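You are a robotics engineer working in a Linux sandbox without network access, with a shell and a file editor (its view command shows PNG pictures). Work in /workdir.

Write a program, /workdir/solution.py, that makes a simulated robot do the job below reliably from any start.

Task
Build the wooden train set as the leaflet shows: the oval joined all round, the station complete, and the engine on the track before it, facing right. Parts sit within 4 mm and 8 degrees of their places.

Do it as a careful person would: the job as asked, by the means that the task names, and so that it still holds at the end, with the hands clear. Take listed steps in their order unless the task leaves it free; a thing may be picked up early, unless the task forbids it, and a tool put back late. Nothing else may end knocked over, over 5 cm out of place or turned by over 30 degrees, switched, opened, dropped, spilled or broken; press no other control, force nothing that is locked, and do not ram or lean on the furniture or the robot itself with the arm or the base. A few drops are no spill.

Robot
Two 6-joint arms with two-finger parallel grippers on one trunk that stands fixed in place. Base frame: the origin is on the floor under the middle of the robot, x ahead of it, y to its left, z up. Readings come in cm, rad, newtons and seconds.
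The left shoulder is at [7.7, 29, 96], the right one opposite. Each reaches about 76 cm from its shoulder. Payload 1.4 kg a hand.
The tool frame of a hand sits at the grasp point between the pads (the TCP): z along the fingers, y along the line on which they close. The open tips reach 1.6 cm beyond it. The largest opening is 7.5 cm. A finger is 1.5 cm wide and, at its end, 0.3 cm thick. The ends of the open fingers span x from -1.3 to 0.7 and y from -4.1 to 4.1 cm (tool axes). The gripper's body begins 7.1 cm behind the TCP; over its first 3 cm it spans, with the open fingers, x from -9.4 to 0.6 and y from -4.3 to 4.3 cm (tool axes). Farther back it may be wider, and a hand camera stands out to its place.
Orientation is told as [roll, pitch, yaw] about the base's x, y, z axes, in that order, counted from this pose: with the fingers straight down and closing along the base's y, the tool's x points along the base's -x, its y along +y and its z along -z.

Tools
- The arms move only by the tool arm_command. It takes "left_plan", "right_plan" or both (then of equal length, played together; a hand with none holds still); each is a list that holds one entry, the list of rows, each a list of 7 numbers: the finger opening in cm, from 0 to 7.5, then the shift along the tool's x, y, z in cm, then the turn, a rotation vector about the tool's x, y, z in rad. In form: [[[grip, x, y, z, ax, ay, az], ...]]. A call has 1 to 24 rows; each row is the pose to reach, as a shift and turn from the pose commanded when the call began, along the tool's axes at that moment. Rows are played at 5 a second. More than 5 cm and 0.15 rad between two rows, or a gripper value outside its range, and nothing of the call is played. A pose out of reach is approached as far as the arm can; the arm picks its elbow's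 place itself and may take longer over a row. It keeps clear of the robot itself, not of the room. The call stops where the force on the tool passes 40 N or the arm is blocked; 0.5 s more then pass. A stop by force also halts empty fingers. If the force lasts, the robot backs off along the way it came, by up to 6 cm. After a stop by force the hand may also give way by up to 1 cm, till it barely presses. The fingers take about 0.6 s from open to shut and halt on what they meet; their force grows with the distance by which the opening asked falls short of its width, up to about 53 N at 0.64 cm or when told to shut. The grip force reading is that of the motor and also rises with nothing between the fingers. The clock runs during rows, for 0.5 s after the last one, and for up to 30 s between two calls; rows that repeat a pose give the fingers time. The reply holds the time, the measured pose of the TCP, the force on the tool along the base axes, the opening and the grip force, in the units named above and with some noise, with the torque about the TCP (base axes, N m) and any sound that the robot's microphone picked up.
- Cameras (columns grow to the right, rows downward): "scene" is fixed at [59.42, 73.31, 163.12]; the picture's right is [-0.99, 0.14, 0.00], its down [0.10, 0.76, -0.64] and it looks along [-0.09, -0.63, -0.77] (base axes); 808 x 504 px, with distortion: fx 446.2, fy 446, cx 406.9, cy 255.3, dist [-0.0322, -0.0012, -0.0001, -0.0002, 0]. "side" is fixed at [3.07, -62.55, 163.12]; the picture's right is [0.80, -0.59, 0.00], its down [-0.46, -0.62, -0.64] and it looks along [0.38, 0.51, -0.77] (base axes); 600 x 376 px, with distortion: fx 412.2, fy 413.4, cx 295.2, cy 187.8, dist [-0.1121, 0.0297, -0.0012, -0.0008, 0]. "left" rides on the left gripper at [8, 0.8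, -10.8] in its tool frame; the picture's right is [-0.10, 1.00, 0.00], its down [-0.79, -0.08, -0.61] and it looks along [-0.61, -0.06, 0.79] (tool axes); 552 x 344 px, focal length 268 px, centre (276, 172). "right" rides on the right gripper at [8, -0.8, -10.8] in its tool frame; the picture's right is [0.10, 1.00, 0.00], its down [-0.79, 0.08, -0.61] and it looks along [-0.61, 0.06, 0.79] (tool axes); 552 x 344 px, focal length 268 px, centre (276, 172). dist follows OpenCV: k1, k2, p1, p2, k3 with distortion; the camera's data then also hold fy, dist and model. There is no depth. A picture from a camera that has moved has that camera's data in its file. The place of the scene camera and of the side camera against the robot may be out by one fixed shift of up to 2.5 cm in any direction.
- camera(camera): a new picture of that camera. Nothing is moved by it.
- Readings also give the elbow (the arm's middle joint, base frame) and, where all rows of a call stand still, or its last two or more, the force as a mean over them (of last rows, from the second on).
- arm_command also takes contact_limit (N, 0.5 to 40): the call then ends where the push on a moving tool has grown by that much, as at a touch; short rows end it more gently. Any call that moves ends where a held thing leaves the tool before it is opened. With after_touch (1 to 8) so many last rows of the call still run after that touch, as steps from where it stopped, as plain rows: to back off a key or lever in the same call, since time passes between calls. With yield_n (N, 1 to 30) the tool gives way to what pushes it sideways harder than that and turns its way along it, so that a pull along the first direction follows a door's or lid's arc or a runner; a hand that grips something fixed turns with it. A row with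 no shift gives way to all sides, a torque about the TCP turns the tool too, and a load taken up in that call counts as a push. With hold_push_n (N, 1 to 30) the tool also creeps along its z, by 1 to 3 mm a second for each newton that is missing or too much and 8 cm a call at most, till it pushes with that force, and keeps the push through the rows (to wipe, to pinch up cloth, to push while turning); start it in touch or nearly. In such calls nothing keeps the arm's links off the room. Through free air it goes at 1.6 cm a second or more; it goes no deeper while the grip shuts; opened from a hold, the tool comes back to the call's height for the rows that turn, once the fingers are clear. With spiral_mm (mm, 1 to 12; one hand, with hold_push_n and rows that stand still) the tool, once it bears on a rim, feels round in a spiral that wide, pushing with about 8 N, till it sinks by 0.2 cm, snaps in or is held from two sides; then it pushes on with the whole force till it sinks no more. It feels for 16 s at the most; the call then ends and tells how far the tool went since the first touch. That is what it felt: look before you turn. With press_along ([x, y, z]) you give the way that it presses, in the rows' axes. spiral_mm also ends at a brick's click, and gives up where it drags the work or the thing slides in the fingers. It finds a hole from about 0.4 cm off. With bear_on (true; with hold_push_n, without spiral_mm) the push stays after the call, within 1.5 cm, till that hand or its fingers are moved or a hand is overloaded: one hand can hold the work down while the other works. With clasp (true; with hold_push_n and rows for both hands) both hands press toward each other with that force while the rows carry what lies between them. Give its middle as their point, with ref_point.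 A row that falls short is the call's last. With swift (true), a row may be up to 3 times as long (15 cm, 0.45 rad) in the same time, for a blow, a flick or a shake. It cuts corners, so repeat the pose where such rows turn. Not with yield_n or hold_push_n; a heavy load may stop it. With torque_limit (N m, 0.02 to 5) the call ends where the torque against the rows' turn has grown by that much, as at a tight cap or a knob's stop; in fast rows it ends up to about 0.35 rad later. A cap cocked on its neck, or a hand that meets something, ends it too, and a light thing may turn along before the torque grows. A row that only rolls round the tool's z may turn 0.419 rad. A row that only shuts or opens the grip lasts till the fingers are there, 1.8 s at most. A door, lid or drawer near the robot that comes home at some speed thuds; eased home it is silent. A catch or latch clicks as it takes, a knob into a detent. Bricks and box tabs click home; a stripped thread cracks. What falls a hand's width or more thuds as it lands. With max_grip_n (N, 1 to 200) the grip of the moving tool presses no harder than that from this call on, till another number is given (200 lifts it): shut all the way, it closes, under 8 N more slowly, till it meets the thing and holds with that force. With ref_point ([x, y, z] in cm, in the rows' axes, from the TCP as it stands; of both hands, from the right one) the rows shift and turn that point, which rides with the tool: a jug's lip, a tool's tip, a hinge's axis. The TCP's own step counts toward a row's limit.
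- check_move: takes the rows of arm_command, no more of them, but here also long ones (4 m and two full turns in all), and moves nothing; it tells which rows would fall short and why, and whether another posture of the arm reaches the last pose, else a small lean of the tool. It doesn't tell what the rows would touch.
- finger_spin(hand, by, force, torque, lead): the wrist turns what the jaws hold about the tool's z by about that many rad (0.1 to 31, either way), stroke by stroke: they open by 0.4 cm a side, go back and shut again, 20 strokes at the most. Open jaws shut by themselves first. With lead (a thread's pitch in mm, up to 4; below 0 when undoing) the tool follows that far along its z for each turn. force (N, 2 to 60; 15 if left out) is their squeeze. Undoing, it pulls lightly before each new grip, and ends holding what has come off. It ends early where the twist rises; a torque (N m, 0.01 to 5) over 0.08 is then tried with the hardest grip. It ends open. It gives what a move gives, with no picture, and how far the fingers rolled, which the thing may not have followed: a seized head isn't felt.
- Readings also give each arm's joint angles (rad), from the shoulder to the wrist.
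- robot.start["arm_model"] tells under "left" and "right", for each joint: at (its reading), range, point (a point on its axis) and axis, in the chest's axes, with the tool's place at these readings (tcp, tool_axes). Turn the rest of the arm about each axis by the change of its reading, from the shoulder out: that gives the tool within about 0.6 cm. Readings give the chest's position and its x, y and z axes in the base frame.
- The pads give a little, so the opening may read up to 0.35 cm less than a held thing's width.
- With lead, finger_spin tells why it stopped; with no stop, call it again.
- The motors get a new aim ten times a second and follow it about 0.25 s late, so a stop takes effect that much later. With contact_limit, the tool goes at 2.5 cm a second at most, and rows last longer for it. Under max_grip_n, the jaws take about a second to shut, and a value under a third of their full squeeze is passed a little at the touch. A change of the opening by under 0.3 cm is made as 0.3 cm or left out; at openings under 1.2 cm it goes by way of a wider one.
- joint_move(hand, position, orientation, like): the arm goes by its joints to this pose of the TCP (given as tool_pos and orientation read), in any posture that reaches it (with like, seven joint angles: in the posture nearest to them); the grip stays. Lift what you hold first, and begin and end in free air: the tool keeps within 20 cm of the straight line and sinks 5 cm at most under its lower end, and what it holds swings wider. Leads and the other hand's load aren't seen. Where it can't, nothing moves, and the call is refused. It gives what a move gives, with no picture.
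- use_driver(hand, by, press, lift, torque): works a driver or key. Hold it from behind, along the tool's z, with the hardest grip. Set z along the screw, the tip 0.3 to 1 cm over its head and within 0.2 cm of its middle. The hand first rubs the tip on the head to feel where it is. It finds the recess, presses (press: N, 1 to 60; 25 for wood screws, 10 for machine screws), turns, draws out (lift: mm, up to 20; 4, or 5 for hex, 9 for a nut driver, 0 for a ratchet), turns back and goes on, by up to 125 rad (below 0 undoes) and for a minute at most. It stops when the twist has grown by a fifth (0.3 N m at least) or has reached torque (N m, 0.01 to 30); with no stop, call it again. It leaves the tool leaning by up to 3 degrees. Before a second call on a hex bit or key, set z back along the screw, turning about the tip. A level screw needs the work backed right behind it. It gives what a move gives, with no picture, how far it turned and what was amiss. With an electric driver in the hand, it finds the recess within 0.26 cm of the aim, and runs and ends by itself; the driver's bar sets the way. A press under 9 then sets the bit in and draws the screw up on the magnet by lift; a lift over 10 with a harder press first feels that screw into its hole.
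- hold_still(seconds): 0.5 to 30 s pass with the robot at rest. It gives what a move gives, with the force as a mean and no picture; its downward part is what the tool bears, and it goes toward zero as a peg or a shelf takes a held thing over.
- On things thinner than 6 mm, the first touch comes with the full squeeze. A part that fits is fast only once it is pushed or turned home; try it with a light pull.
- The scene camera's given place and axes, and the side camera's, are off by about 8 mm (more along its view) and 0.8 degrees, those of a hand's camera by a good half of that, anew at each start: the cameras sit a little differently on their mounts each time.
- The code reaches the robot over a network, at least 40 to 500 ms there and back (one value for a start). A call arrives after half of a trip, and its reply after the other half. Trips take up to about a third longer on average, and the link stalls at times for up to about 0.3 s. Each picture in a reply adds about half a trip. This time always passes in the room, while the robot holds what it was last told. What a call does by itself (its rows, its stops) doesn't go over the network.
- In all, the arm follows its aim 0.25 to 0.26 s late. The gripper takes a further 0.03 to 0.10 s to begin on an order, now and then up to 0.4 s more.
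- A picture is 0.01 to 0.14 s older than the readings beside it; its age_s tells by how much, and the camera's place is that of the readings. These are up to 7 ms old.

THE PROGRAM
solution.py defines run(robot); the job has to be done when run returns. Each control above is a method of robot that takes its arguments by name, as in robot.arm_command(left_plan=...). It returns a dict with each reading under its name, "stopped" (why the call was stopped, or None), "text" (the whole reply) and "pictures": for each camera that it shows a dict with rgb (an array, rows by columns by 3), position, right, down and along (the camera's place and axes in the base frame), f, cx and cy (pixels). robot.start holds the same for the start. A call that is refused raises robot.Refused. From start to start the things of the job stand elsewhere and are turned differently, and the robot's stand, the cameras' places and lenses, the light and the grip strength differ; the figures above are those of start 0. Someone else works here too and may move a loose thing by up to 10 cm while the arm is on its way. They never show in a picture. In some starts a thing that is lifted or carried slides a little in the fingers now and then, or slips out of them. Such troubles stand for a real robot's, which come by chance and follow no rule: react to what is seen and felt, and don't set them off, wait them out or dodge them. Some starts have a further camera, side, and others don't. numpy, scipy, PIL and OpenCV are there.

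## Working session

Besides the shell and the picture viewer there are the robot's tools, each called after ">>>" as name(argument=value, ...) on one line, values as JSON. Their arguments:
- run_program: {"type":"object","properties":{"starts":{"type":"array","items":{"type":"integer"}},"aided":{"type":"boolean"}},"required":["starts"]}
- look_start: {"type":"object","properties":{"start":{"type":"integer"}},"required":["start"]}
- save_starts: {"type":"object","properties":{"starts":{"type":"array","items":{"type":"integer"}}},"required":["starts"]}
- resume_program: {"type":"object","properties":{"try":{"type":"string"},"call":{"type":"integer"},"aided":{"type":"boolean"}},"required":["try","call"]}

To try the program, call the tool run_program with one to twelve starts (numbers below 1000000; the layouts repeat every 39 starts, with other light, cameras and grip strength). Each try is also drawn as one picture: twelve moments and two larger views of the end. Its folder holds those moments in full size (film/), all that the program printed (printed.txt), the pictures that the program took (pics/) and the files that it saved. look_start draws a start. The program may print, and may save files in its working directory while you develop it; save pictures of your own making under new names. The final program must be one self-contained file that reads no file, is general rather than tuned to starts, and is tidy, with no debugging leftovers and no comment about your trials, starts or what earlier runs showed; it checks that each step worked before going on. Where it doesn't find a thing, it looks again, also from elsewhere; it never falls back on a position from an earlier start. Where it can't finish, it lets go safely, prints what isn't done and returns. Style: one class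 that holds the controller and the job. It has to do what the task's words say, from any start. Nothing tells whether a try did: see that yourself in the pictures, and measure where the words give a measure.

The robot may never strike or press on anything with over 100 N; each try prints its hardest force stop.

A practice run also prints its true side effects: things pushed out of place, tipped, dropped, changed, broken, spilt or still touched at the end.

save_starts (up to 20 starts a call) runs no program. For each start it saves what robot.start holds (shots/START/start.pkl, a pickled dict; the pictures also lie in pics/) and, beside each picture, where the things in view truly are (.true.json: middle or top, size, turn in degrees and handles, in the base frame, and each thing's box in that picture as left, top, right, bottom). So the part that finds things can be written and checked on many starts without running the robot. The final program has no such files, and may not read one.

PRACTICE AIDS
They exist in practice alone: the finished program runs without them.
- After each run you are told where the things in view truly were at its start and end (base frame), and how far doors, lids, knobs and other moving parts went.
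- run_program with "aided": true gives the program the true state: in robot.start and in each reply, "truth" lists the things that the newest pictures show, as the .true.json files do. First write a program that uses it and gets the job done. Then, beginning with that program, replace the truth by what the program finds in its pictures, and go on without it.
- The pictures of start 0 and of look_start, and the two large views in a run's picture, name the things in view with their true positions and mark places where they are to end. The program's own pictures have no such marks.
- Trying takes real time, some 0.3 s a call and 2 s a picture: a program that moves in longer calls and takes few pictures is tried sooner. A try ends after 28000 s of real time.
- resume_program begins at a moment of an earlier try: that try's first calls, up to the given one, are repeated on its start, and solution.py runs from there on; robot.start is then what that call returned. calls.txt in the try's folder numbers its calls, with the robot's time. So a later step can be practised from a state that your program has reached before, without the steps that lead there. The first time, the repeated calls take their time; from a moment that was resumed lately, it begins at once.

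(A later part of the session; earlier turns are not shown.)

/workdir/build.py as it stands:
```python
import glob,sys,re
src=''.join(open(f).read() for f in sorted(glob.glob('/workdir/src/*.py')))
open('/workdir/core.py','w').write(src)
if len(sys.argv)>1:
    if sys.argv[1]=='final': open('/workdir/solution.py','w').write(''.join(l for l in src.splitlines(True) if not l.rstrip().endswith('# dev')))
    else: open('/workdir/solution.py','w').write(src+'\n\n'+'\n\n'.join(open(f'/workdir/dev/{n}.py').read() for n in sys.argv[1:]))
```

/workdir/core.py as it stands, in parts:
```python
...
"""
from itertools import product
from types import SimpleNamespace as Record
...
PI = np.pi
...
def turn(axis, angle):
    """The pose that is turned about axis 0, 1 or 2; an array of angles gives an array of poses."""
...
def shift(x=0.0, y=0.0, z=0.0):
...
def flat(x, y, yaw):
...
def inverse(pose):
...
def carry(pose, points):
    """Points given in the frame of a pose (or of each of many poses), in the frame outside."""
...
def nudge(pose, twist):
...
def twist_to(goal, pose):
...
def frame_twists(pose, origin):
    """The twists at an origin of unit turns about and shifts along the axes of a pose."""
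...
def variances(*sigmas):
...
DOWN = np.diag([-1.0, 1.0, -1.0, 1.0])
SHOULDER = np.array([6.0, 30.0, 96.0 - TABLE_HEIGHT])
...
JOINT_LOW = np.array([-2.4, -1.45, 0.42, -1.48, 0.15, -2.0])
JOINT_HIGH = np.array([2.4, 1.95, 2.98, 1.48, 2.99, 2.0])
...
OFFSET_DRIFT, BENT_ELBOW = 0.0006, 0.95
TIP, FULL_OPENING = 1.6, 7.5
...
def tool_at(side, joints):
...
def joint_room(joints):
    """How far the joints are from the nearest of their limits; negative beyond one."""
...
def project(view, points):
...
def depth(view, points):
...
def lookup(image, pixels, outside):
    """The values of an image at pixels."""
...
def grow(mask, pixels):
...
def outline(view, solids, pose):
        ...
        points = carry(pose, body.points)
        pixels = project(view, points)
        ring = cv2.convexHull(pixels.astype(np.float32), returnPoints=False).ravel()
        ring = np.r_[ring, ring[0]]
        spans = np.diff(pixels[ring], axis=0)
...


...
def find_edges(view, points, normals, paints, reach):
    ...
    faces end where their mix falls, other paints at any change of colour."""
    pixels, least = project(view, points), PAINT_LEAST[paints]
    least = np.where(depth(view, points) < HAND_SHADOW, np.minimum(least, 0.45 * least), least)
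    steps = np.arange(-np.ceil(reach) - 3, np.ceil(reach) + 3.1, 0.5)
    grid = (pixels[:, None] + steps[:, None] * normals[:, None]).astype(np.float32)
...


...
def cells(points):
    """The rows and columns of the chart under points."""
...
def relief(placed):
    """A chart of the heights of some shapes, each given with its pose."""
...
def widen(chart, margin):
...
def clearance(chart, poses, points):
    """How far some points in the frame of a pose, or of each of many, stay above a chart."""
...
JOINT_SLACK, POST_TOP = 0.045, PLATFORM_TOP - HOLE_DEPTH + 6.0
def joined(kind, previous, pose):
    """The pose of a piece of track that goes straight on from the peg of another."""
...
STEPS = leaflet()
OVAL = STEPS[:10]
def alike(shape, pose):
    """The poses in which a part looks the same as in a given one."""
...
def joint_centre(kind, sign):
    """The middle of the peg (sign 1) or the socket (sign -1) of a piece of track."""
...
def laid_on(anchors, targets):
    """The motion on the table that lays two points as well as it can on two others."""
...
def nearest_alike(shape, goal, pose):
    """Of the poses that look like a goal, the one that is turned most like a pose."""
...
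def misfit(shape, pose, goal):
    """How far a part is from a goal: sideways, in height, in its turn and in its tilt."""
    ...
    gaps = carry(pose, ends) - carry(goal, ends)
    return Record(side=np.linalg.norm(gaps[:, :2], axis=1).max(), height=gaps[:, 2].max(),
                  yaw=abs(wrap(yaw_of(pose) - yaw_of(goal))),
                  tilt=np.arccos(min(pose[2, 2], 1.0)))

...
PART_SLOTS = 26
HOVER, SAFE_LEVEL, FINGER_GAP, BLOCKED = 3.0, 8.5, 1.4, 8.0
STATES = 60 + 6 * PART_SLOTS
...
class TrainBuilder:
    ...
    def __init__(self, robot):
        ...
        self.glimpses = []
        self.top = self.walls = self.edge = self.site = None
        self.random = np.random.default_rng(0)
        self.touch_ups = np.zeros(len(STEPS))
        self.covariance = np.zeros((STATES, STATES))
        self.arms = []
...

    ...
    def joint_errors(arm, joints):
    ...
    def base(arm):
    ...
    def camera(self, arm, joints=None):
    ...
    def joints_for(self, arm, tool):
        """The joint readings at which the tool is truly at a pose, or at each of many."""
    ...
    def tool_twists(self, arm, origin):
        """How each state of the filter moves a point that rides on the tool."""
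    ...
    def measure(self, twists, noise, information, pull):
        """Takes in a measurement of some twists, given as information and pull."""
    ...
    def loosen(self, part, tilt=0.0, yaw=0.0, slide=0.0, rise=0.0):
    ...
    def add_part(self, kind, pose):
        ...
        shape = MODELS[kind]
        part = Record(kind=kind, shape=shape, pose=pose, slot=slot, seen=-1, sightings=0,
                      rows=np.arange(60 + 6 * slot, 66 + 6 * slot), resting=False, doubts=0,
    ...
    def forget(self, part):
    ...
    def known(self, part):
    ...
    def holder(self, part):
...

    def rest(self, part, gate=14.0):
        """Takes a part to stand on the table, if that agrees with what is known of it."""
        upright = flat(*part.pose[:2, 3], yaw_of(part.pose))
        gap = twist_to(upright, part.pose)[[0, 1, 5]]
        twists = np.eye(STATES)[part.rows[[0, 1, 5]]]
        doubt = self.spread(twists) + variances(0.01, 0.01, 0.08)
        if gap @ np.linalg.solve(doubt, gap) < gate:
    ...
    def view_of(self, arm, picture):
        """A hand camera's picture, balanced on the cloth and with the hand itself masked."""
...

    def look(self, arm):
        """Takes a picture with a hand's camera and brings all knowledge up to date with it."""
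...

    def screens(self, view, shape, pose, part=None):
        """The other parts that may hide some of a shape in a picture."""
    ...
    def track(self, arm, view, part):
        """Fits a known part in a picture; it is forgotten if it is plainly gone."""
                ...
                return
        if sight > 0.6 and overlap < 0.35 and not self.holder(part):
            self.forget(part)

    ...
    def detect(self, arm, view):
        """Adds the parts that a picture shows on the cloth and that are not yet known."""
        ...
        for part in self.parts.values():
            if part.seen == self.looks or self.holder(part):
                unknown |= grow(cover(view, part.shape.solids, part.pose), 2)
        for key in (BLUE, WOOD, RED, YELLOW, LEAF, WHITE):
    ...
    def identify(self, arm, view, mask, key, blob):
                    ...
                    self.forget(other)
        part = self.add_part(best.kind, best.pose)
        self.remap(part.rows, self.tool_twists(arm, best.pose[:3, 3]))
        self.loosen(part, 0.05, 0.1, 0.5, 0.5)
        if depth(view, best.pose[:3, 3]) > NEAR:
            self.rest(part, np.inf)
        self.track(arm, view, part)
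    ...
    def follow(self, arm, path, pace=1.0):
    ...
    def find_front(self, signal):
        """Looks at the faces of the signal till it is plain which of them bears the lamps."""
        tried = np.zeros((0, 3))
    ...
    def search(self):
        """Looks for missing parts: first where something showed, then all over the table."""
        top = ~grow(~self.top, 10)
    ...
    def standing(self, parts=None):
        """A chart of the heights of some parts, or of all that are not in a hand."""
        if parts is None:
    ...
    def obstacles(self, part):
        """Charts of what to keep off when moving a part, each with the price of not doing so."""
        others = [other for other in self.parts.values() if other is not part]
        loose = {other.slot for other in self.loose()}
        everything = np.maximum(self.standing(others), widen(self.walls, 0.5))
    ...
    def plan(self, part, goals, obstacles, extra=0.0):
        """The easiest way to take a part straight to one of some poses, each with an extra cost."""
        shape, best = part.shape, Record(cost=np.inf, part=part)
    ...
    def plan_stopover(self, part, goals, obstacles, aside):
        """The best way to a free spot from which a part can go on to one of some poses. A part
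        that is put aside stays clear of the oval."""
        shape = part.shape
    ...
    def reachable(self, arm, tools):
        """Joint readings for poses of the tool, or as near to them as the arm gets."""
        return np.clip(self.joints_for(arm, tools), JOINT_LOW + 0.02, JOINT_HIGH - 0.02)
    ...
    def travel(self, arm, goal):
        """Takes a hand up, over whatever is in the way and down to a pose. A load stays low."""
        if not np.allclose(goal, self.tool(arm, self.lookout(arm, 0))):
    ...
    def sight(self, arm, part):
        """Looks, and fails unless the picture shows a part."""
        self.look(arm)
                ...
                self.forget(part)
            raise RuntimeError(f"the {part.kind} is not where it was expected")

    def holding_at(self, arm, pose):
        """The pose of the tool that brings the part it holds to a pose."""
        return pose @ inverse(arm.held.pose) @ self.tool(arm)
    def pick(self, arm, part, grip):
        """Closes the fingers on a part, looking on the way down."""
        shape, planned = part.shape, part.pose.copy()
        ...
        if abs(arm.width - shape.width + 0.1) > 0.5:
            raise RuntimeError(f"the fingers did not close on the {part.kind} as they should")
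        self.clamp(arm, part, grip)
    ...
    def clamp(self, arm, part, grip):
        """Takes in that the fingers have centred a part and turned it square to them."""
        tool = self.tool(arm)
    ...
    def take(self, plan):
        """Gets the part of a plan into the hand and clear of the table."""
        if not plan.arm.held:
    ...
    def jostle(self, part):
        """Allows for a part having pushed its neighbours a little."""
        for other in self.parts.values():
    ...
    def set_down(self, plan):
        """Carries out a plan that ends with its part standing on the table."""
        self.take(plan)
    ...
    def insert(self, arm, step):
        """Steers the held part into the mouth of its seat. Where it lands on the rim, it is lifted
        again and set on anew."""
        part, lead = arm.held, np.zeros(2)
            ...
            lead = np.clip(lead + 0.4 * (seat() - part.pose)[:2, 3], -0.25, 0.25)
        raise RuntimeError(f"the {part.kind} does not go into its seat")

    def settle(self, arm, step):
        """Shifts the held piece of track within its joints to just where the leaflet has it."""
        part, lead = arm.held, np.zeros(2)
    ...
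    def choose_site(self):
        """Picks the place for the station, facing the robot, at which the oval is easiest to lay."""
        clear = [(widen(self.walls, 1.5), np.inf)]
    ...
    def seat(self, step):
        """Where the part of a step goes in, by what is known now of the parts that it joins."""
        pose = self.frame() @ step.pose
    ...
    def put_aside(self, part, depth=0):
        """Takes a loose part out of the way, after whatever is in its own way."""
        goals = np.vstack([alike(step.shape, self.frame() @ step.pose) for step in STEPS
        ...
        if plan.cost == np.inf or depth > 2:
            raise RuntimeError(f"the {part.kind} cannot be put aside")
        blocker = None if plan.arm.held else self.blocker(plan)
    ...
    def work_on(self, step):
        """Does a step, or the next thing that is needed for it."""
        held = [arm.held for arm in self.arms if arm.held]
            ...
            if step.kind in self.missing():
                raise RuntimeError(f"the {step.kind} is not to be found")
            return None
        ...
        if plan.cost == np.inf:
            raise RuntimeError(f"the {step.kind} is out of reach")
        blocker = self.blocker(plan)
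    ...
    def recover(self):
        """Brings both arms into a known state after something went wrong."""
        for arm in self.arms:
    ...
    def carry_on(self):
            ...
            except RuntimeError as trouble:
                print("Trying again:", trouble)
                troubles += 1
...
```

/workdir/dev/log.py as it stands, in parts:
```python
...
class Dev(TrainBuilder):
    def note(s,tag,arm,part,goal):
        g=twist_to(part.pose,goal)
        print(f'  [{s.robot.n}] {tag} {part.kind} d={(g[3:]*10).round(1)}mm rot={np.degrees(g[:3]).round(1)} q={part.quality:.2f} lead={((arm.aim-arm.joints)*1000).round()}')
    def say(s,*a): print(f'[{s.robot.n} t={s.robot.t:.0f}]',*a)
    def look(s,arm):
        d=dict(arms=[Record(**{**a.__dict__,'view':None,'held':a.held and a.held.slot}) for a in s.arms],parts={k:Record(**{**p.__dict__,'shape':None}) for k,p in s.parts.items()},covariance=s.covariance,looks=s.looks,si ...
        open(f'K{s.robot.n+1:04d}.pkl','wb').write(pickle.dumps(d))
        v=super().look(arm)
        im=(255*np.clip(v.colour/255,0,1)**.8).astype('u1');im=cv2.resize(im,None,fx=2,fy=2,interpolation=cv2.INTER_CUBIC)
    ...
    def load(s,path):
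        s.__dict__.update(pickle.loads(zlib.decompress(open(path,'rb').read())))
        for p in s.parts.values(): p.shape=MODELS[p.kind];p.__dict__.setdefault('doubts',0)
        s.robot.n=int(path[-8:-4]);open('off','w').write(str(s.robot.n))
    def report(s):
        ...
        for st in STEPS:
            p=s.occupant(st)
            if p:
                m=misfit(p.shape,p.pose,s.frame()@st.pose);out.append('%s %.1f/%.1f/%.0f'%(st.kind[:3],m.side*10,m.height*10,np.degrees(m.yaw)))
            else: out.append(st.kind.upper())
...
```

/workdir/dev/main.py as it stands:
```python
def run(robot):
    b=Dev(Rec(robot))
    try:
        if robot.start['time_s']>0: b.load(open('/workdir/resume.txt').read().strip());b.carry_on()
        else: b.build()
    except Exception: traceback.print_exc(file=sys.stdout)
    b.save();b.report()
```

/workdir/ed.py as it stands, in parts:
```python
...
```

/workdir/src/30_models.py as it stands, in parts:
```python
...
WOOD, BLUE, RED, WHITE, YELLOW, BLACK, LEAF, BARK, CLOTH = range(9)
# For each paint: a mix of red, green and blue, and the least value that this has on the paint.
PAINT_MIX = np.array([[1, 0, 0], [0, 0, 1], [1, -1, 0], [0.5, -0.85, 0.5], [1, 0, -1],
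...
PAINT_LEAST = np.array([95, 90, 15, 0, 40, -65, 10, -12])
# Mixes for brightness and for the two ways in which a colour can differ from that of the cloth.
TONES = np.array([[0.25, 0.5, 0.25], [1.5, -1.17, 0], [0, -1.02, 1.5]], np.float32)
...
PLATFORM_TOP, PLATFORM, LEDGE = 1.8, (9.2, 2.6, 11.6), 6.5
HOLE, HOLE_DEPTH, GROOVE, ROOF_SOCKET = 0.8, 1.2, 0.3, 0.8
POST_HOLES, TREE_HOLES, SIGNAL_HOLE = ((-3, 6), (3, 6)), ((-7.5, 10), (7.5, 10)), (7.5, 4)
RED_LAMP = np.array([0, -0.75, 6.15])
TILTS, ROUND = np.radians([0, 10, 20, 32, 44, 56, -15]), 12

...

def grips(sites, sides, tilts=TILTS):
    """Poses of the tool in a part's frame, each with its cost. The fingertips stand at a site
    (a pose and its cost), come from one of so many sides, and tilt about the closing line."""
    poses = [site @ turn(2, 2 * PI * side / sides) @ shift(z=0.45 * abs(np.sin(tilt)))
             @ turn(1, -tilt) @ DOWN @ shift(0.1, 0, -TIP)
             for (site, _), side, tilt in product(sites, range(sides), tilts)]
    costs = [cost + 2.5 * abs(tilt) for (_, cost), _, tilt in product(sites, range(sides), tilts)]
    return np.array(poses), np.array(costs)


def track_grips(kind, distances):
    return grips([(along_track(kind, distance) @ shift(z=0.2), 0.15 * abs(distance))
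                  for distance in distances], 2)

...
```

View /workdir/v/a.png

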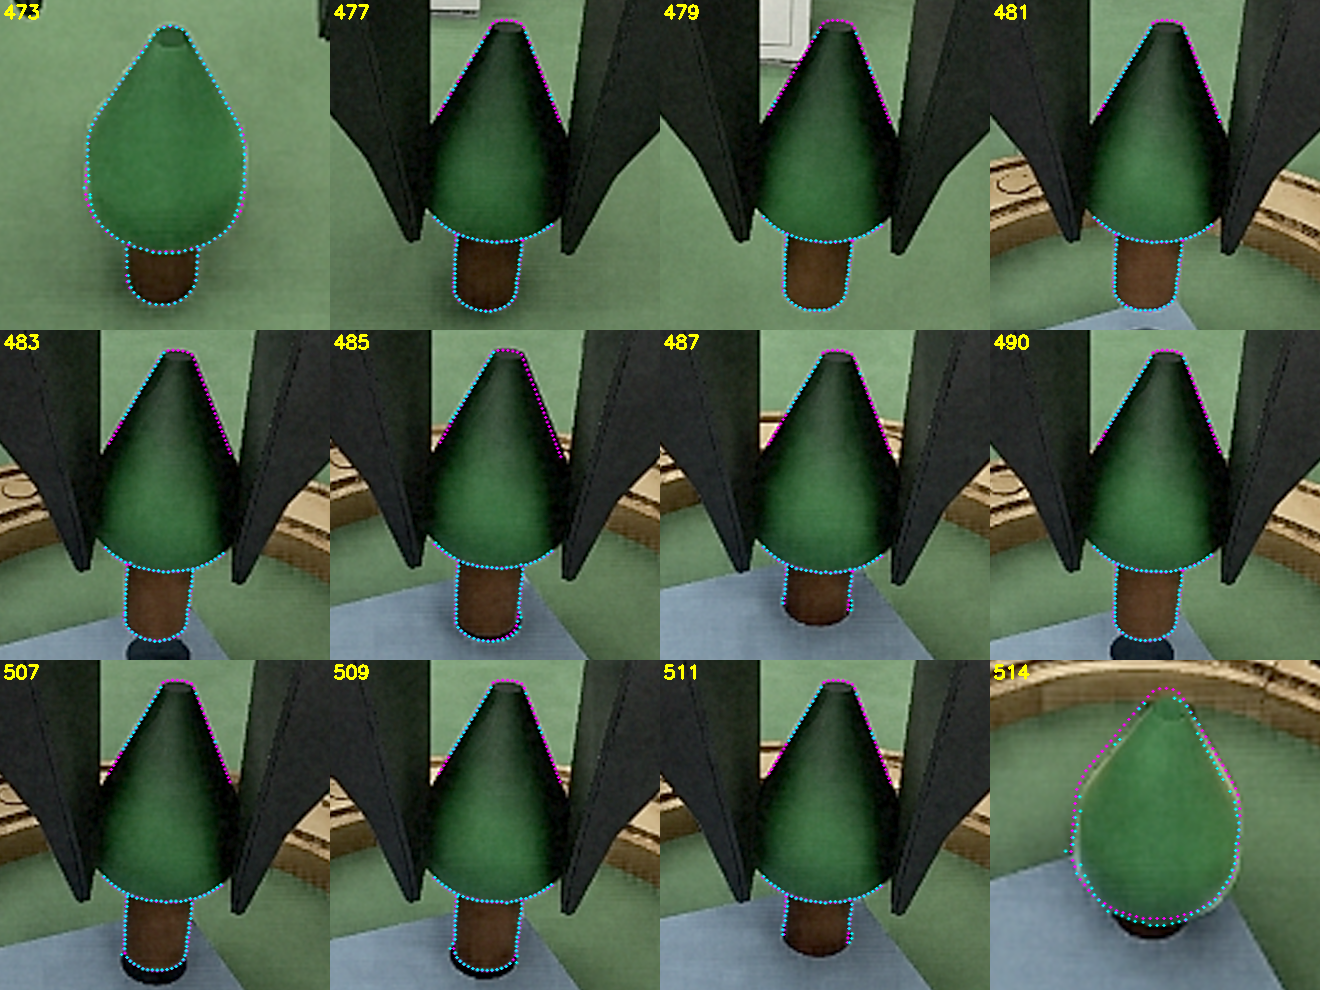

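```bash
cd /workdir && for d in runs/009_start{0,1,2,3,4,5,6,7,8,9,10,11}; do stat -c '%n %w %y' $d/calls.pkl | cut -c1-100; done; ls -l --time-style=full-iso runs/021_start9/{K0442.pkl,K0469.pkl,K0514.pkl,K0698.pkl,film.png,printed.txt} 2>&1| cut -c30-; nproc; python3 - <<'E'
from replay import *
import time,cProfile,pstats
S=[snap('021',n) for n in (464,466,473,485,514,594,600)]
pr=cProfile.Profile();pr.enable()
for b,arm,pic in S: b.look(arm)
pr.disable();pstats.Stats(pr).sort_stats('cumtime').print_stats(14)
b=state('runs/021_start9/S0469.pkl');t=time.time();p=[p for p in b.loose() if p.kind=='tree'][0];ob=b.obstacles(p);print('obst',time.time()-t);t=time.time()
g=alike(p.shape,b.seat(STEPS[12]));b.plan(p,g,ob);print('plan',time.time()-t);t=time.time();b.plan_stopover(p,g,ob,False);print('stop',time.time()-t)
E
```

```text
runs/009_start0/calls.pkl 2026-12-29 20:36:31.755985151 +0000 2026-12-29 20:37:01.367986400 +0000
runs/009_start1/calls.pkl 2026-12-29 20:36:46.083985755 +0000 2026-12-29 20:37:16.251987027 +0000
runs/009_start2/calls.pkl 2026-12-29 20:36:31.975985160 +0000 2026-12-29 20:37:07.839986672 +0000
runs/009_start3/calls.pkl 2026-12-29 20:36:59.655986327 +0000 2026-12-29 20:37:28.947987563 +0000
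runs/009_start4/calls.pkl 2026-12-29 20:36:42.963985623 +0000 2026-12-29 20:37:12.773852925 +0000
runs/009_start5/calls.pkl 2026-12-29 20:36:59.991986341 +0000 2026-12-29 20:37:30.807987641 +0000
runs/009_start6/calls.pkl 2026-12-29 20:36:30.611985102 +0000 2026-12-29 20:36:59.835986335 +0000
runs/009_start7/calls.pkl 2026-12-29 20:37:01.083986388 +0000 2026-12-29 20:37:35.555987842 +0000
runs/009_start8/calls.pkl 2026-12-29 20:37:00.444854707 +0000 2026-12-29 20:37:27.328075885 +0000
runs/009_start9/calls.pkl 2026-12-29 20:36:44.411985684 +0000 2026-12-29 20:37:19.291987156 +0000
runs/009_start10/calls.pkl 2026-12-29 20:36:46.039985753 +0000 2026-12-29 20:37:14.939986972 +0000
runs/009_start11/calls.pkl 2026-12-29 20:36:31.759985151 +0000 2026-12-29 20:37:04.803986544 +0000
tart9/K0698.pkl': No such file or directory
212 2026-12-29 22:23:55.436178093 +0000 runs/021_start9/K0442.pkl
246 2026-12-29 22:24:32.776834591 +0000 runs/021_start9/K0469.pkl
650 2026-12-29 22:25:30.382732424 +0000 runs/021_start9/K0514.pkl
068 1970-01-01 00:00:00.000000000 +0000 runs/021_start9/film.png
531 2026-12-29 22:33:27.484281062 +0000 runs/021_start9/printed.txt
2
         931556 function calls (931526 primitive calls) in 2.871 seconds

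   Ordered by: cumulative time
   List reduced from 295 to 14 due to restriction <14>

   ncalls  tottime  percall  cumtime  percall filename:lineno(function)
        7    0.000    0.000    2.871    0.410 /workdir/core.py:960(look)
        7    0.003    0.000    2.054    0.293 /workdir/core.py:1036(detect)
       29    0.001    0.000    2.018    0.070 /workdir/core.py:1058(identify)
       41    0.002    0.000    1.510    0.037 /workdir/core.py:647(guess_poses)
      131    0.031    0.000    1.499    0.011 /workdir/core.py:604(match_template)
      476    0.001    0.000    1.358    0.003 /workdir/core.py:620(<genexpr>)
      357    1.355    0.004    1.355    0.004 {matchTemplate}
      102    0.050    0.000    0.904    0.009 /workdir/core.py:567(fit_model)
      121    0.004    0.000    0.742    0.006 /workdir/core.py:978(track)
     1694    0.102    0.000    0.276    0.000 /workdir/core.py:453(entry_depths)
      506    0.101    0.000    0.273    0.001 /workdir/core.py:535(find_edges)
      573    0.015    0.000    0.259    0.000 /workdir/core.py:525(in_sight)
      571    0.020    0.000    0.191    0.000 /workdir/core.py:511(model_edges)
      181    0.001    0.000    0.155    0.001 /workdir/core.py:817(tool)


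obst 0.013840436935424805
plan 0.007725715637207031
stop 0.16646957397460938
```

```bash
cd /workdir && cp -r src src_v1 && python3 - <<'E'
from ed import F
f=F('30')
f.between("# For each paint: a mix","# Mixes for brightness","""# For each paint: a mix of red, green and blue, and the least value that this has on the paint, in
# the open and in the shadow of a hand.
PAINT_MIX = np.array([[1, 0, 0], [0, 0, 1], [1, -1, 0], [0.5, -0.85, 0.5], [1, 0, -1],
                      [-0.2, -0.7, -0.1], [-1.7, 1.3, 0], [1.2, -1.2, 0]], np.float32)
PAINT_LEAST = np.array([[95, 90, 15, 0, 40, -65, 10, -12], [43, 40, 2, -2, 12, -65, -12, -12]])
""")
f.rep("HOLE, HOLE_DEPTH, GROOVE, ROOF_SOCKET = 0.8, 1.2, 0.3, 0.8","HOLE, HOLE_DEPTH, GROOVE, ROOF_SOCKET = 0.8, 1.3, 0.3, 0.8")
f.rep("TILTS, ROUND = np.radians([0, 10, 20, 32, 44, 56, -15]), 12","TILTS, ROUND = np.radians([0, 10, 20, -15, 32, 44, 50, 56, 62, -32, -46]), 12")
f.between("def grips(sites","def track_grips",'''def grips(sites, sides, tilts=TILTS):
    """Poses of the tool in a part's frame, each with its cost. The fingertips stand at a site
    (a pose and its cost), come from one of so many sides, and tilt about the closing line."""
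    poses = [site @ turn(2, 2 * PI * side / sides) @ shift(0.3 * np.sin(tilt), 0, 0.45 * abs(np.sin(tilt)))
             @ turn(1, -tilt) @ DOWN @ shift(0.1, 0, -TIP)
             for (site, _), side, tilt in product(sites, range(sides), tilts)]
    costs = [cost + 2.5 * abs(tilt) for (_, cost), _, tilt in product(sites, range(sides), tilts)]
    return np.array(poses), np.array(costs)


''')
f.rep("""                  for distance in distances], 2)""","""                  for distance in distances], 2, TILTS[:7])""")
f=F('40')
f.rep("""    pixels, least = project(view, points), PAINT_LEAST[paints]
    least = np.where(depth(view, points) < HAND_SHADOW, np.minimum(least, 0.45 * least), least)
""","""    pixels = project(view, points)
    least = PAINT_LEAST[(depth(view, points) < HAND_SHADOW).astype(int), paints]
""")
f=F('45')
f.rep('''    return Record(side=np.linalg.norm(gaps[:, :2], axis=1).max(), height=gaps[:, 2].max(),
''','''    return Record(side=np.linalg.norm(gaps[:, :2], axis=1).max(), height=gaps[:, 2].max(),
                  middle=np.linalg.norm(gaps[:, :2].mean(0)),
''')
f=F('50')
f.rep("""        self.touch_ups = np.zeros(len(STEPS))
""","""        self.occupants = [None] * len(STEPS)
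        self.tallies = Counter()
""")
F('10').rep("from itertools import product","from collections import Counter\nfrom itertools import product")
f.rep("seen=-1, sightings=0,","seen=-1, missed=-1, sightings=0,")
f.between("    def rest(self, part","        upright =",'''    def rest(self, part, gate=14.0):
        """Takes a part to stand on the table, if that agrees with what is known of it."""
        others = [other for other in self.parts.values() if other is not part]
        if self.standing(others)[cells(carry(part.pose, [part.shape.centre])[0])]:
            return
''')
f.between("    def look(self, arm):","    def screens(",'''    def look(self, arm, widely=True):
        """Takes a picture with a hand's camera and brings the known parts up to date with it.
        Looking widely also takes in new ones."""
        picture = self.robot.camera(camera=arm.name)["pictures"][arm.name]
        arm.view = view = self.view_of(arm, picture)
        self.looks += 1
        eye = view.pose[:3, 3]
        for part in sorted(self.parts.values(), key=lambda part: (
                part.shape.edges is None, np.linalg.norm(part.pose[:3, 3] - eye))):
            self.track(arm, view, part)
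        if widely or self.missing():
            self.detect(arm, view)
        if self.site is not None:
            self.take_stock()
        return view

''')
f.rep("""        if sight > 0.6 and overlap < 0.35 and not self.holder(part):
""","""        part.missed = self.looks
        if sight > 0.6 and overlap < 0.35 and not self.holder(part):
""")
f.rep("""            if part.seen == self.looks or self.holder(part):
                unknown |=""","""            if (part.missed < self.looks or self.holder(part)) and depth(view, part.pose[:3, 3]) > 3:
                unknown |=""")
f.rep("""        part = self.add_part(best.kind, best.pose)
""","""        part = self.add_part(best.kind, best.pose)
        if part.shape.folds == ROUND:
            x, y = best.pose[:2, 3]
            part.pose = part.pose @ turn(2, np.arctan2(y - np.sign(y) * SHOULDER[1], x - SHOULDER[0]))
""")
f.rep("self.top = self.walls = self.edge = self.site = None","self.top = self.walls = self.edge = self.site = None")
E
cat > src/60_work.py <<'E'

    def inspect(self, point, facing=(0, 0, 1)):
        """Has the better placed free hand look at a point that faces some way. It does so from a
        new side each time."""
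        best = Record(cost=np.inf)
        for arm in [arm for arm in self.arms if not arm.held]:
            x, y, z, yaw, tilt = self.random.uniform((-32, -28, 12, -1.7, -0.2),
                                                     (12, 28, 20, 1.7, 0.7), (1500, 5)).T
            x, y = x + point[0], y + point[1]
            tools = (shift(x, y, z) @ turn(2, yaw + np.arctan2(y - arm.side * SHOULDER[1], x))
                     @ turn(1, -tilt) @ DOWN)
            cameras = tools @ inverse(self.tool(arm)) @ self.camera(arm)
            local = carry(inverse(cameras), [point])[:, 0]
            pixels = arm.view.focal * local[:, :2] / np.maximum(local[:, 2:], 1) + arm.view.centre
            hidden = grow(np.pad(arm.view.hidden[1:-1, 1:-1], 1, constant_values=True), 45)
            costs = (2 * np.linalg.norm(local, axis=1) - (cameras[:, :3, 3] - point) @ facing
                     + 0.3 * np.maximum(0, -arm.side * y))
            able = (joint_room(self.joints_for(arm, tools)) > 0.15) & ~lookup(hidden, pixels, True)
            able[able] = clearance(widen(self.walls, 3), tools[able], hand_points(arm.width)) > 0
            costs[~able] = np.inf
            if costs.min() < best.cost:
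                best = Record(cost=costs.min(), arm=arm, tool=tools[costs.argmin()])
        if best.cost < np.inf:
            self.travel(best.arm, best.tool)
            self.look(best.arm)

    def find_front(self, signal):
        """Looks at the faces of the signal till it is plain which of them bears the lamps."""
        tried = np.zeros((0, 3))
        while len(tried) < 4 and signal.lamps.max() < 1 and np.sort(signal.lamps)[-2] > -1:
            normals = -(signal.pose @ turn(2, np.arange(4) * PI / 2))[:, :3, 1]
            merits = -abs(signal.lamps) - normals[:, 0] - 3 * (normals @ tried.T > 0.7).sum(1)
            tried = np.vstack([tried, normals[merits.argmax()]])
            self.inspect(carry(signal.pose, [RED_LAMP])[0], 1.6 * tried[-1])
            self.say("lamps", signal.lamps)  # dev

    def missing(self):
        kinds = [part.kind for part in self.parts.values()]
        return [kind for kind, shape in MODELS.items() if kinds.count(kind) < shape.count]

    def search(self):
        """Looks for missing parts: first where something showed, then all over the table."""
        top = ~grow(~self.top, 10)
        grid = [np.array([x, y, 0.0]) for x in (28, 48, 66) for y in range(-54, 55, 18)]
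        visited = []
        while self.missing():
            explained = widen(self.standing(), 2) > 0
            hints = [hint for hint in self.hints[::-1] if not explained[cells(hint)]]
            points = [point for point in hints + grid if top[cells(point)]
                      and all(np.linalg.norm(point - other) > 7 for other in visited)]
            if not points:
                break
            visited.append(points[0])
            self.say("search", self.missing(), points[0])  # dev
            self.inspect(points[0])
        self.hints.clear()

    # ------------------------------------------------------------------------- room to move in

    def standing(self, parts=None):
        """A chart of the heights of some parts, or of all that are not in a hand."""
        if parts is None:
            parts = [part for part in self.parts.values() if not self.holder(part)]
        return relief((part.shape, part.pose) for part in parts)

    def others(self, part):
        return [other for other in self.parts.values() if other is not part]

    def obstacles(self, part):
        """Charts of what to keep off when moving a part, each with the price of not doing so."""
        loose = {other.slot for other in self.loose()}
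        movable = self.standing([other for other in self.others(part) if other.slot in loose])
        fixed = self.standing([other for other in self.others(part) if other.slot not in loose])
        fixed = np.maximum(fixed, widen(self.walls, 0.5))
        everything = np.maximum(fixed, movable)
        return [(widen(fixed, 0.25), np.inf), (widen(movable, 0.5), BLOCKED),
                (widen(everything, 0.75), 1.0), (widen(everything, 1.5), 0.4)]

    def tool_costs(self, arm, tools, opening, obstacles, costs):
        """Adds to costs how awkward it is for a hand to come down to each of some poses."""
        costs = costs + np.zeros(tools.shape[:-2])
        for height in (0, HOVER):
            able = np.isfinite(costs)
            joints = self.joints_for(arm, shift(z=height) @ tools[able])
            room, stretch = joint_room(joints), np.maximum(BENT_ELBOW - joints[:, 2], 0)
            costs[able] += np.where(room > 0.05, 0.06 / np.maximum(room, 0.05) + 2 * stretch, np.inf)
        able = np.isfinite(costs)
        points = carry(tools[able], hand_points(opening))
        under = cells(points)
        for chart, price in obstacles:
            costs[able] += np.where((points[..., 2] < chart[under]).any(-1), price, 0)
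        return costs

    def grip_costs(self, arm, shape, grips, poses, obstacles, costs):
        """The same for each pose of a part and each grip on it."""
        return self.tool_costs(arm, poses[:, None] @ grips, shape.width + FINGER_GAP, obstacles, costs)

    def plan(self, part, goals, obstacles, extra=0.0):
        """The easiest way to take a part straight to one of some poses, each with an extra cost."""
        shape, best = part.shape, Record(cost=np.inf, part=part)
        for arm in [self.holder(part)] if self.holder(part) else self.arms:
            if arm.held:
                grips, costs = (inverse(part.pose) @ self.tool(arm))[None], 0.0
            else:
                grips = shape.grips
                costs = self.grip_costs(arm, shape, grips, part.pose[None], obstacles,
                                        shape.grip_costs)
            costs = self.grip_costs(arm, shape, grips, goals, obstacles,
                                    costs + np.reshape(extra, (-1, 1)))
            goal, grip = np.unravel_index(costs.argmin(), costs.shape)
            if costs[goal, grip] < best.cost:
                best = Record(cost=costs[goal, grip], part=part, arm=arm, goal=goals[goal],
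                              grip=grips[grip])
        return best

    def plan_stopover(self, part, goals, obstacles, aside):
        """The best way to a free spot from which a part can go on to one of some poses. A part
        that is put aside stays clear of the oval."""
        shape = part.shape
        x, y, yaw = self.random.uniform((20, -55, -PI), (66, 55, PI), (4000, 3)).T
        near = carry(part.pose, [shape.centre])[0, :2, None]
        x[:48], y[:48] = near
        x[48:200], y[48:200] = near + self.random.normal(0, 6, (2, 152))
        spots = flat(x, y, yaw) @ shift(*-shape.centre[:2])
        taken = np.max([widen(self.standing(self.others(part)), 2.25), widen(self.walls, 6),
                        grow(~self.top, 10)], axis=0)
        oval = widen(relief((step.shape, self.site @ step.pose) for step in OVAL), 3.5)
        spots = spots[clearance(taken, spots, shape.sole) >= 0][:400]
        inside = clearance(oval, spots, shape.sole) < 0
        onward = np.full(len(spots), 12.0)
        for arm in self.arms:
            costs = self.grip_costs(arm, shape, shape.grips, goals, obstacles, shape.grip_costs).min(0)
            easy = np.argsort(costs)[:24]
            costs = self.grip_costs(arm, shape, shape.grips[easy], spots, obstacles, costs[easy])
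            onward = np.minimum(onward, costs.min(1))
        ways = np.linalg.norm(spots[:, :3, 3] - part.pose[:3, 3], axis=1)
        extra = onward + np.where(inside, np.inf if aside else 0.3, 0) + 0.02 * ways
        return self.plan(part, spots, obstacles, extra) if len(spots) else Record(cost=np.inf)

    def blocker(self, part, tools, opening):
        """Another loose part that is in the way of a hand at some poses, if there is one."""
        return next((other for other in self.loose() if other is not part and clearance(
            widen(self.standing([other]), 0.5), tools, hand_points(opening)).min() < 0), None)

    def plan_blocker(self, plan):
        poses = [plan.goal] if plan.arm.held else [plan.goal, plan.part.pose]
        return self.blocker(plan.part, np.array(poses) @ plan.grip, plan.part.shape.width + FINGER_GAP)

    def squatters(self, shape, poses, margin):
        """The loose parts that lie within a margin of where a shape is to go."""
        room = widen(relief((shape, pose) for pose in poses), margin) > 0
        return [part for part in self.loose()
                if not self.holder(part) and (room & (self.standing([part]) > 0)).any()]

    def reachable(self, arm, tools):
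        """Joint readings for poses of the tool, or as near to them as the arm gets."""
        return np.clip(self.joints_for(arm, tools), JOINT_LOW + 0.02, JOINT_HIGH - 0.02)

    def straight_path(self, arm, start, goal):
        twist = twist_to(goal, start)
        count = int(max(np.linalg.norm(twist[3:]) / 2.5, np.linalg.norm(twist[:3]) / 0.12)) + 1
        return list(self.reachable(arm, np.array(
            [nudge(start, share * twist) for share in np.arange(1, count + 1) / count])))

    def glide(self, arm, tool, pace=1.0):
        self.follow(arm, self.straight_path(arm, self.tool(arm), tool), pace)

    def travel(self, arm, goal):
        """Takes a hand up, over whatever is in the way and down to a pose. A load stays low."""
        if not np.allclose(goal, self.tool(arm, self.lookout(arm, 0))):
            self.park(self.arms[arm is self.arms[0]])
        start, points = self.tool(arm), hand_points(arm.width)
        if arm.held:
            points = np.vstack([points, carry(inverse(start) @ arm.held.pose, arm.held.shape.sole)])
        chart = widen(np.maximum(self.standing() + 1.5, self.walls), 2.0)
        best = Record(cost=np.inf)
        for level, inward in product((3.5, 5.5, 9, 11.5, 15)[0 if arm.held else 2:], (0, 7, 14)):
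            ends = [shift(z=max(0, level - carry(tool, points)[:, 2].min())) @ tool
                    for tool in (start, goal)]
            pulls = [SHOULDER[:2] * [1, arm.side] - tool[:2, 3] for tool in ends]
            near = [shift(*pull * np.clip(np.linalg.norm(pull) - 28, 0, inward) / np.linalg.norm(pull))
                    @ tool for pull, tool in zip(pulls, ends)]
            way = self.reachable(arm, np.array([ends[0], *near, ends[1]]))
            joints = np.vstack([np.linspace(way[i], way[i + 1], count)
                                for i, count in enumerate((5, 30, 5))])
            tools = self.base(arm) @ tool_at(arm.side, joints + self.joint_errors(arm, arm.joints))
            cost = (clearance(chart, tools, points) < 0).sum() + 0.02 * (level + inward)
            if cost < best.cost:
                best = Record(cost=cost, ends=ends, way=list(way[1:] if inward else way[3:]))
        self.say("travel hits", best.cost) if best.cost > 1 else None  # dev
        self.follow(arm, self.straight_path(arm, start, best.ends[0]) + best.way
                    + self.straight_path(arm, best.ends[1], goal))

    def park(self, arm):
        home = self.lookout(arm, 0)
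        if abs(arm.joints - home).max() > 0.1:
            self.travel(arm, self.tool(arm, home))

    # ------------------------------------------------------------------------ taking and setting

    def sight(self, arm, part, widely=False):
        """Looks, and fails unless the picture shows a part."""
        self.look(arm, widely)
        if part.seen < self.looks:
            if not arm.held:
                self.forget(part)
            raise RuntimeError(f"the {part.kind} is not where it was expected")

    def confirm(self, part, planned):
        """Fails if a part has turned out to be far from the pose that a plan was made for."""
        change = twist_to(part.pose, planned)
        if not self.known(part) or np.linalg.norm(change[3:]) > 2 or np.linalg.norm(change[:3]) > 0.3:
            raise RuntimeError(f"the {part.kind} is not where it was expected")

    def holding_at(self, arm, pose):
        """The pose of the tool that brings the part it holds to a pose."""
        return pose @ inverse(arm.held.pose) @ self.tool(arm)

    def pick(self, arm, part, grip):
        """Closes the fingers on a part, looking on the way down."""
        shape, planned = part.shape, part.pose.copy()
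        arm.opening = shape.width + FINGER_GAP
        top = carry(part.pose, shape.points)[:, 2].max()
        tips = carry(part.pose @ grip, [[0, 0, TIP]])[0, 2]
        self.travel(arm, shift(z=max(SAFE_LEVEL, top + 2.5) - tips) @ part.pose @ grip)
        self.look(arm)
        self.confirm(part, planned)
        self.glide(arm, shift(z=top + 0.8 - tips) @ part.pose @ grip)
        self.sight(arm, part)
        self.confirm(part, planned)
        for height in (top + 0.3 - tips, 0.0):
            goal = shift(z=height) @ part.pose @ grip
            for _ in range(3):
                if np.linalg.norm(twist_to(goal, self.tool(arm))[3:]) > 0.17:
                    self.glide(arm, goal)
            off = twist_to(goal, self.tool(arm))
            if abs(off[3:] @ goal[:3, 1]) > 0.35 or np.linalg.norm(off[3:]) > 0.8:
                raise RuntimeError(f"the fingers do not get round the {part.kind}")
        self.note("grip", arm, part, self.tool(arm) @ inverse(grip))  # dev
        self.grip(arm, 0.0)
        if abs(arm.width - shape.width + 0.1) > 0.5:
            raise RuntimeError(f"the fingers did not close on the {part.kind} as they should")
        self.clamp(arm, part, grip)

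    def clamp(self, arm, part, grip):
        """Takes in that the fingers have centred a part and turned it square to them."""
        tool = self.tool(arm)
        self.loosen(part, 0.02, 0.1, 0.2, 0.02)
        select = block_diag(tool[:3, [0, 2]].T, tool[:3, 1])
        own = frame_twists(shift(*part.pose[:3, 3]), tool[:3, 3]) @ np.eye(STATES)[part.rows]
        gap = select @ twist_to(tool, part.pose @ grip)
        information = np.linalg.inv(variances(0.015, 0.025, 0.06))
        self.measure(select @ (own - self.tool_twists(arm, tool[:3, 3])), 0, information,
                     information @ gap)
        arm.held, part.resting = part, False

    def take(self, plan):
        """Gets the part of a plan into the hand and clear of the table."""
        if not plan.arm.held:
            self.pick(plan.arm, plan.part, plan.grip)
            self.glide(plan.arm, shift(z=HOVER) @ self.tool(plan.arm), 0.4)
            self.sight(plan.arm, plan.part)
            self.note("lifted", plan.arm, plan.part, self.tool(plan.arm) @ inverse(plan.grip))  # dev

    def release(self, arm, height):
        """Lets the held part sink to a height: opens the fingers a little and takes them up."""
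        part, arm.held = arm.held, None
        self.grip(arm, min(arm.width + 1.1, FULL_OPENING))
        top = carry(part.pose, part.shape.points)[:, 2].max()
        tips = carry(self.tool(arm), [[0, 0, TIP]])[0, 2]
        part.pose = shift(z=height - part.pose[2, 3]) @ part.pose
        self.loosen(part, 0.02, 0.02, 0.08, 0.15)
        self.jostle(part)
        self.glide(arm, shift(z=top + 1.5 - tips) @ self.tool(arm), 0.4)
        self.look(arm)

    def jostle(self, part):
        """Allows for a part having pushed its neighbours a little."""
        for other in self.others(part):
            if np.linalg.norm(other.pose[:3, 3] - part.pose[:3, 3]) < 20:
                self.loosen(other, 0, 0.003 if other.kind == "station" else 0.006, 0.04)

    def set_down(self, plan):
        """Carries out a plan that ends with its part standing on the table."""
        arm, part = plan.arm, plan.part
        self.take(plan)
        self.travel(arm, self.holding_at(arm, shift(z=2.0) @ plan.goal))
        self.look(arm)
        if self.squatters(part.shape, [plan.goal], 0.5):
            raise RuntimeError(f"the spot for the {part.kind} is taken")
        for _ in range(3):
            self.glide(arm, self.holding_at(arm, shift(z=-0.05) @ plan.goal), 0.3)
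            if carry(part.pose, part.shape.sole)[:, 2].min() < 0.1:
                break
        self.note("down", arm, part, plan.goal)  # dev
        self.release(arm, 0.0)

    def insert(self, arm, step):
        """Steers the held part into the mouth of its seat. Where it lands on the rim, it is lifted
        again and set on anew."""
        part, lead = arm.held, np.zeros(2)

        def seat():
            return nearest_alike(part.shape, self.seat(step), part.pose)

        def over(height):
            return self.holding_at(arm, shift(*lead, max(step.entry + height, -0.15)) @ seat())

        self.glide(arm, over(0.6))
        self.sight(arm, part)
        for _ in range(12):
            self.note("hover", arm, part, seat())  # dev
            tools = np.array([over(height) for height in (0.35, 0.2, -0.1, -0.4, -0.65)])
            self.follow(arm, self.reachable(arm, tools), 0.2)
            self.jostle(part)
            self.sight(arm, part)
            if misfit(part.shape, part.pose, seat()).height < max(step.entry - 0.3, step.entry / 2):
                self.note("home", arm, part, seat())  # dev
                return
            lead = np.clip(lead + 0.4 * (seat() - part.pose)[:2, 3], -0.25, 0.25)
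        raise RuntimeError(f"the {part.kind} does not go into its seat")

    def settle(self, arm, step):
        """Shifts the held piece of track within its joints to just where the leaflet has it."""
        part, lead = arm.held, np.zeros(2)
        for attempt in range(5):
            closing = step is OVAL[-1] and not self.tallies["touch", step.index]
            goal = self.seat(step) if closing else self.site @ step.pose
            off = misfit(part.shape, part.pose, goal)
            self.note("settle", arm, part, goal)  # dev
            if off.side < 0.08 + 0.015 * attempt and off.height < 0.3:
                break
            lead += 0.5 * (goal - part.pose)[:2, 3] * (attempt > 0)
            self.glide(arm, self.holding_at(arm, shift(*lead, 0.12) @ goal), 0.5)
            self.jostle(part)
            self.sight(arm, part)

    def fetch(self, part):
        """Draws a piece of track that no grip reaches nearer, by a fingertip in one of its grooves."""
        half = RADIUS * HALF_BEND if part.kind == "curve" else HALF_STRAIGHT
        ends = along_track(part.kind, np.array([1 - half, half - 1]))
        spots = carry(part.pose @ ends, [(0, y, TRACK_TOP) for y in (-1.3, 1.3)]).reshape(-1, 3)
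        spots = np.tile(spots, (600, 1))
        obstacles, best = self.obstacles(part), Record(cost=np.inf)
        for arm in self.arms:
            tilt, roll, slant = self.random.uniform((0, -2, -0.7), (1.15, 2, 0.7), (len(spots), 3)).T
            azimuth = np.arctan2(spots[:, 1] - arm.side * SHOULDER[1], spots[:, 0] - SHOULDER[0])
            tools = (shift(*spots.T) @ turn(2, azimuth) @ turn(1, -tilt) @ turn(2, roll) @ DOWN
                     @ shift(z=-TIP))
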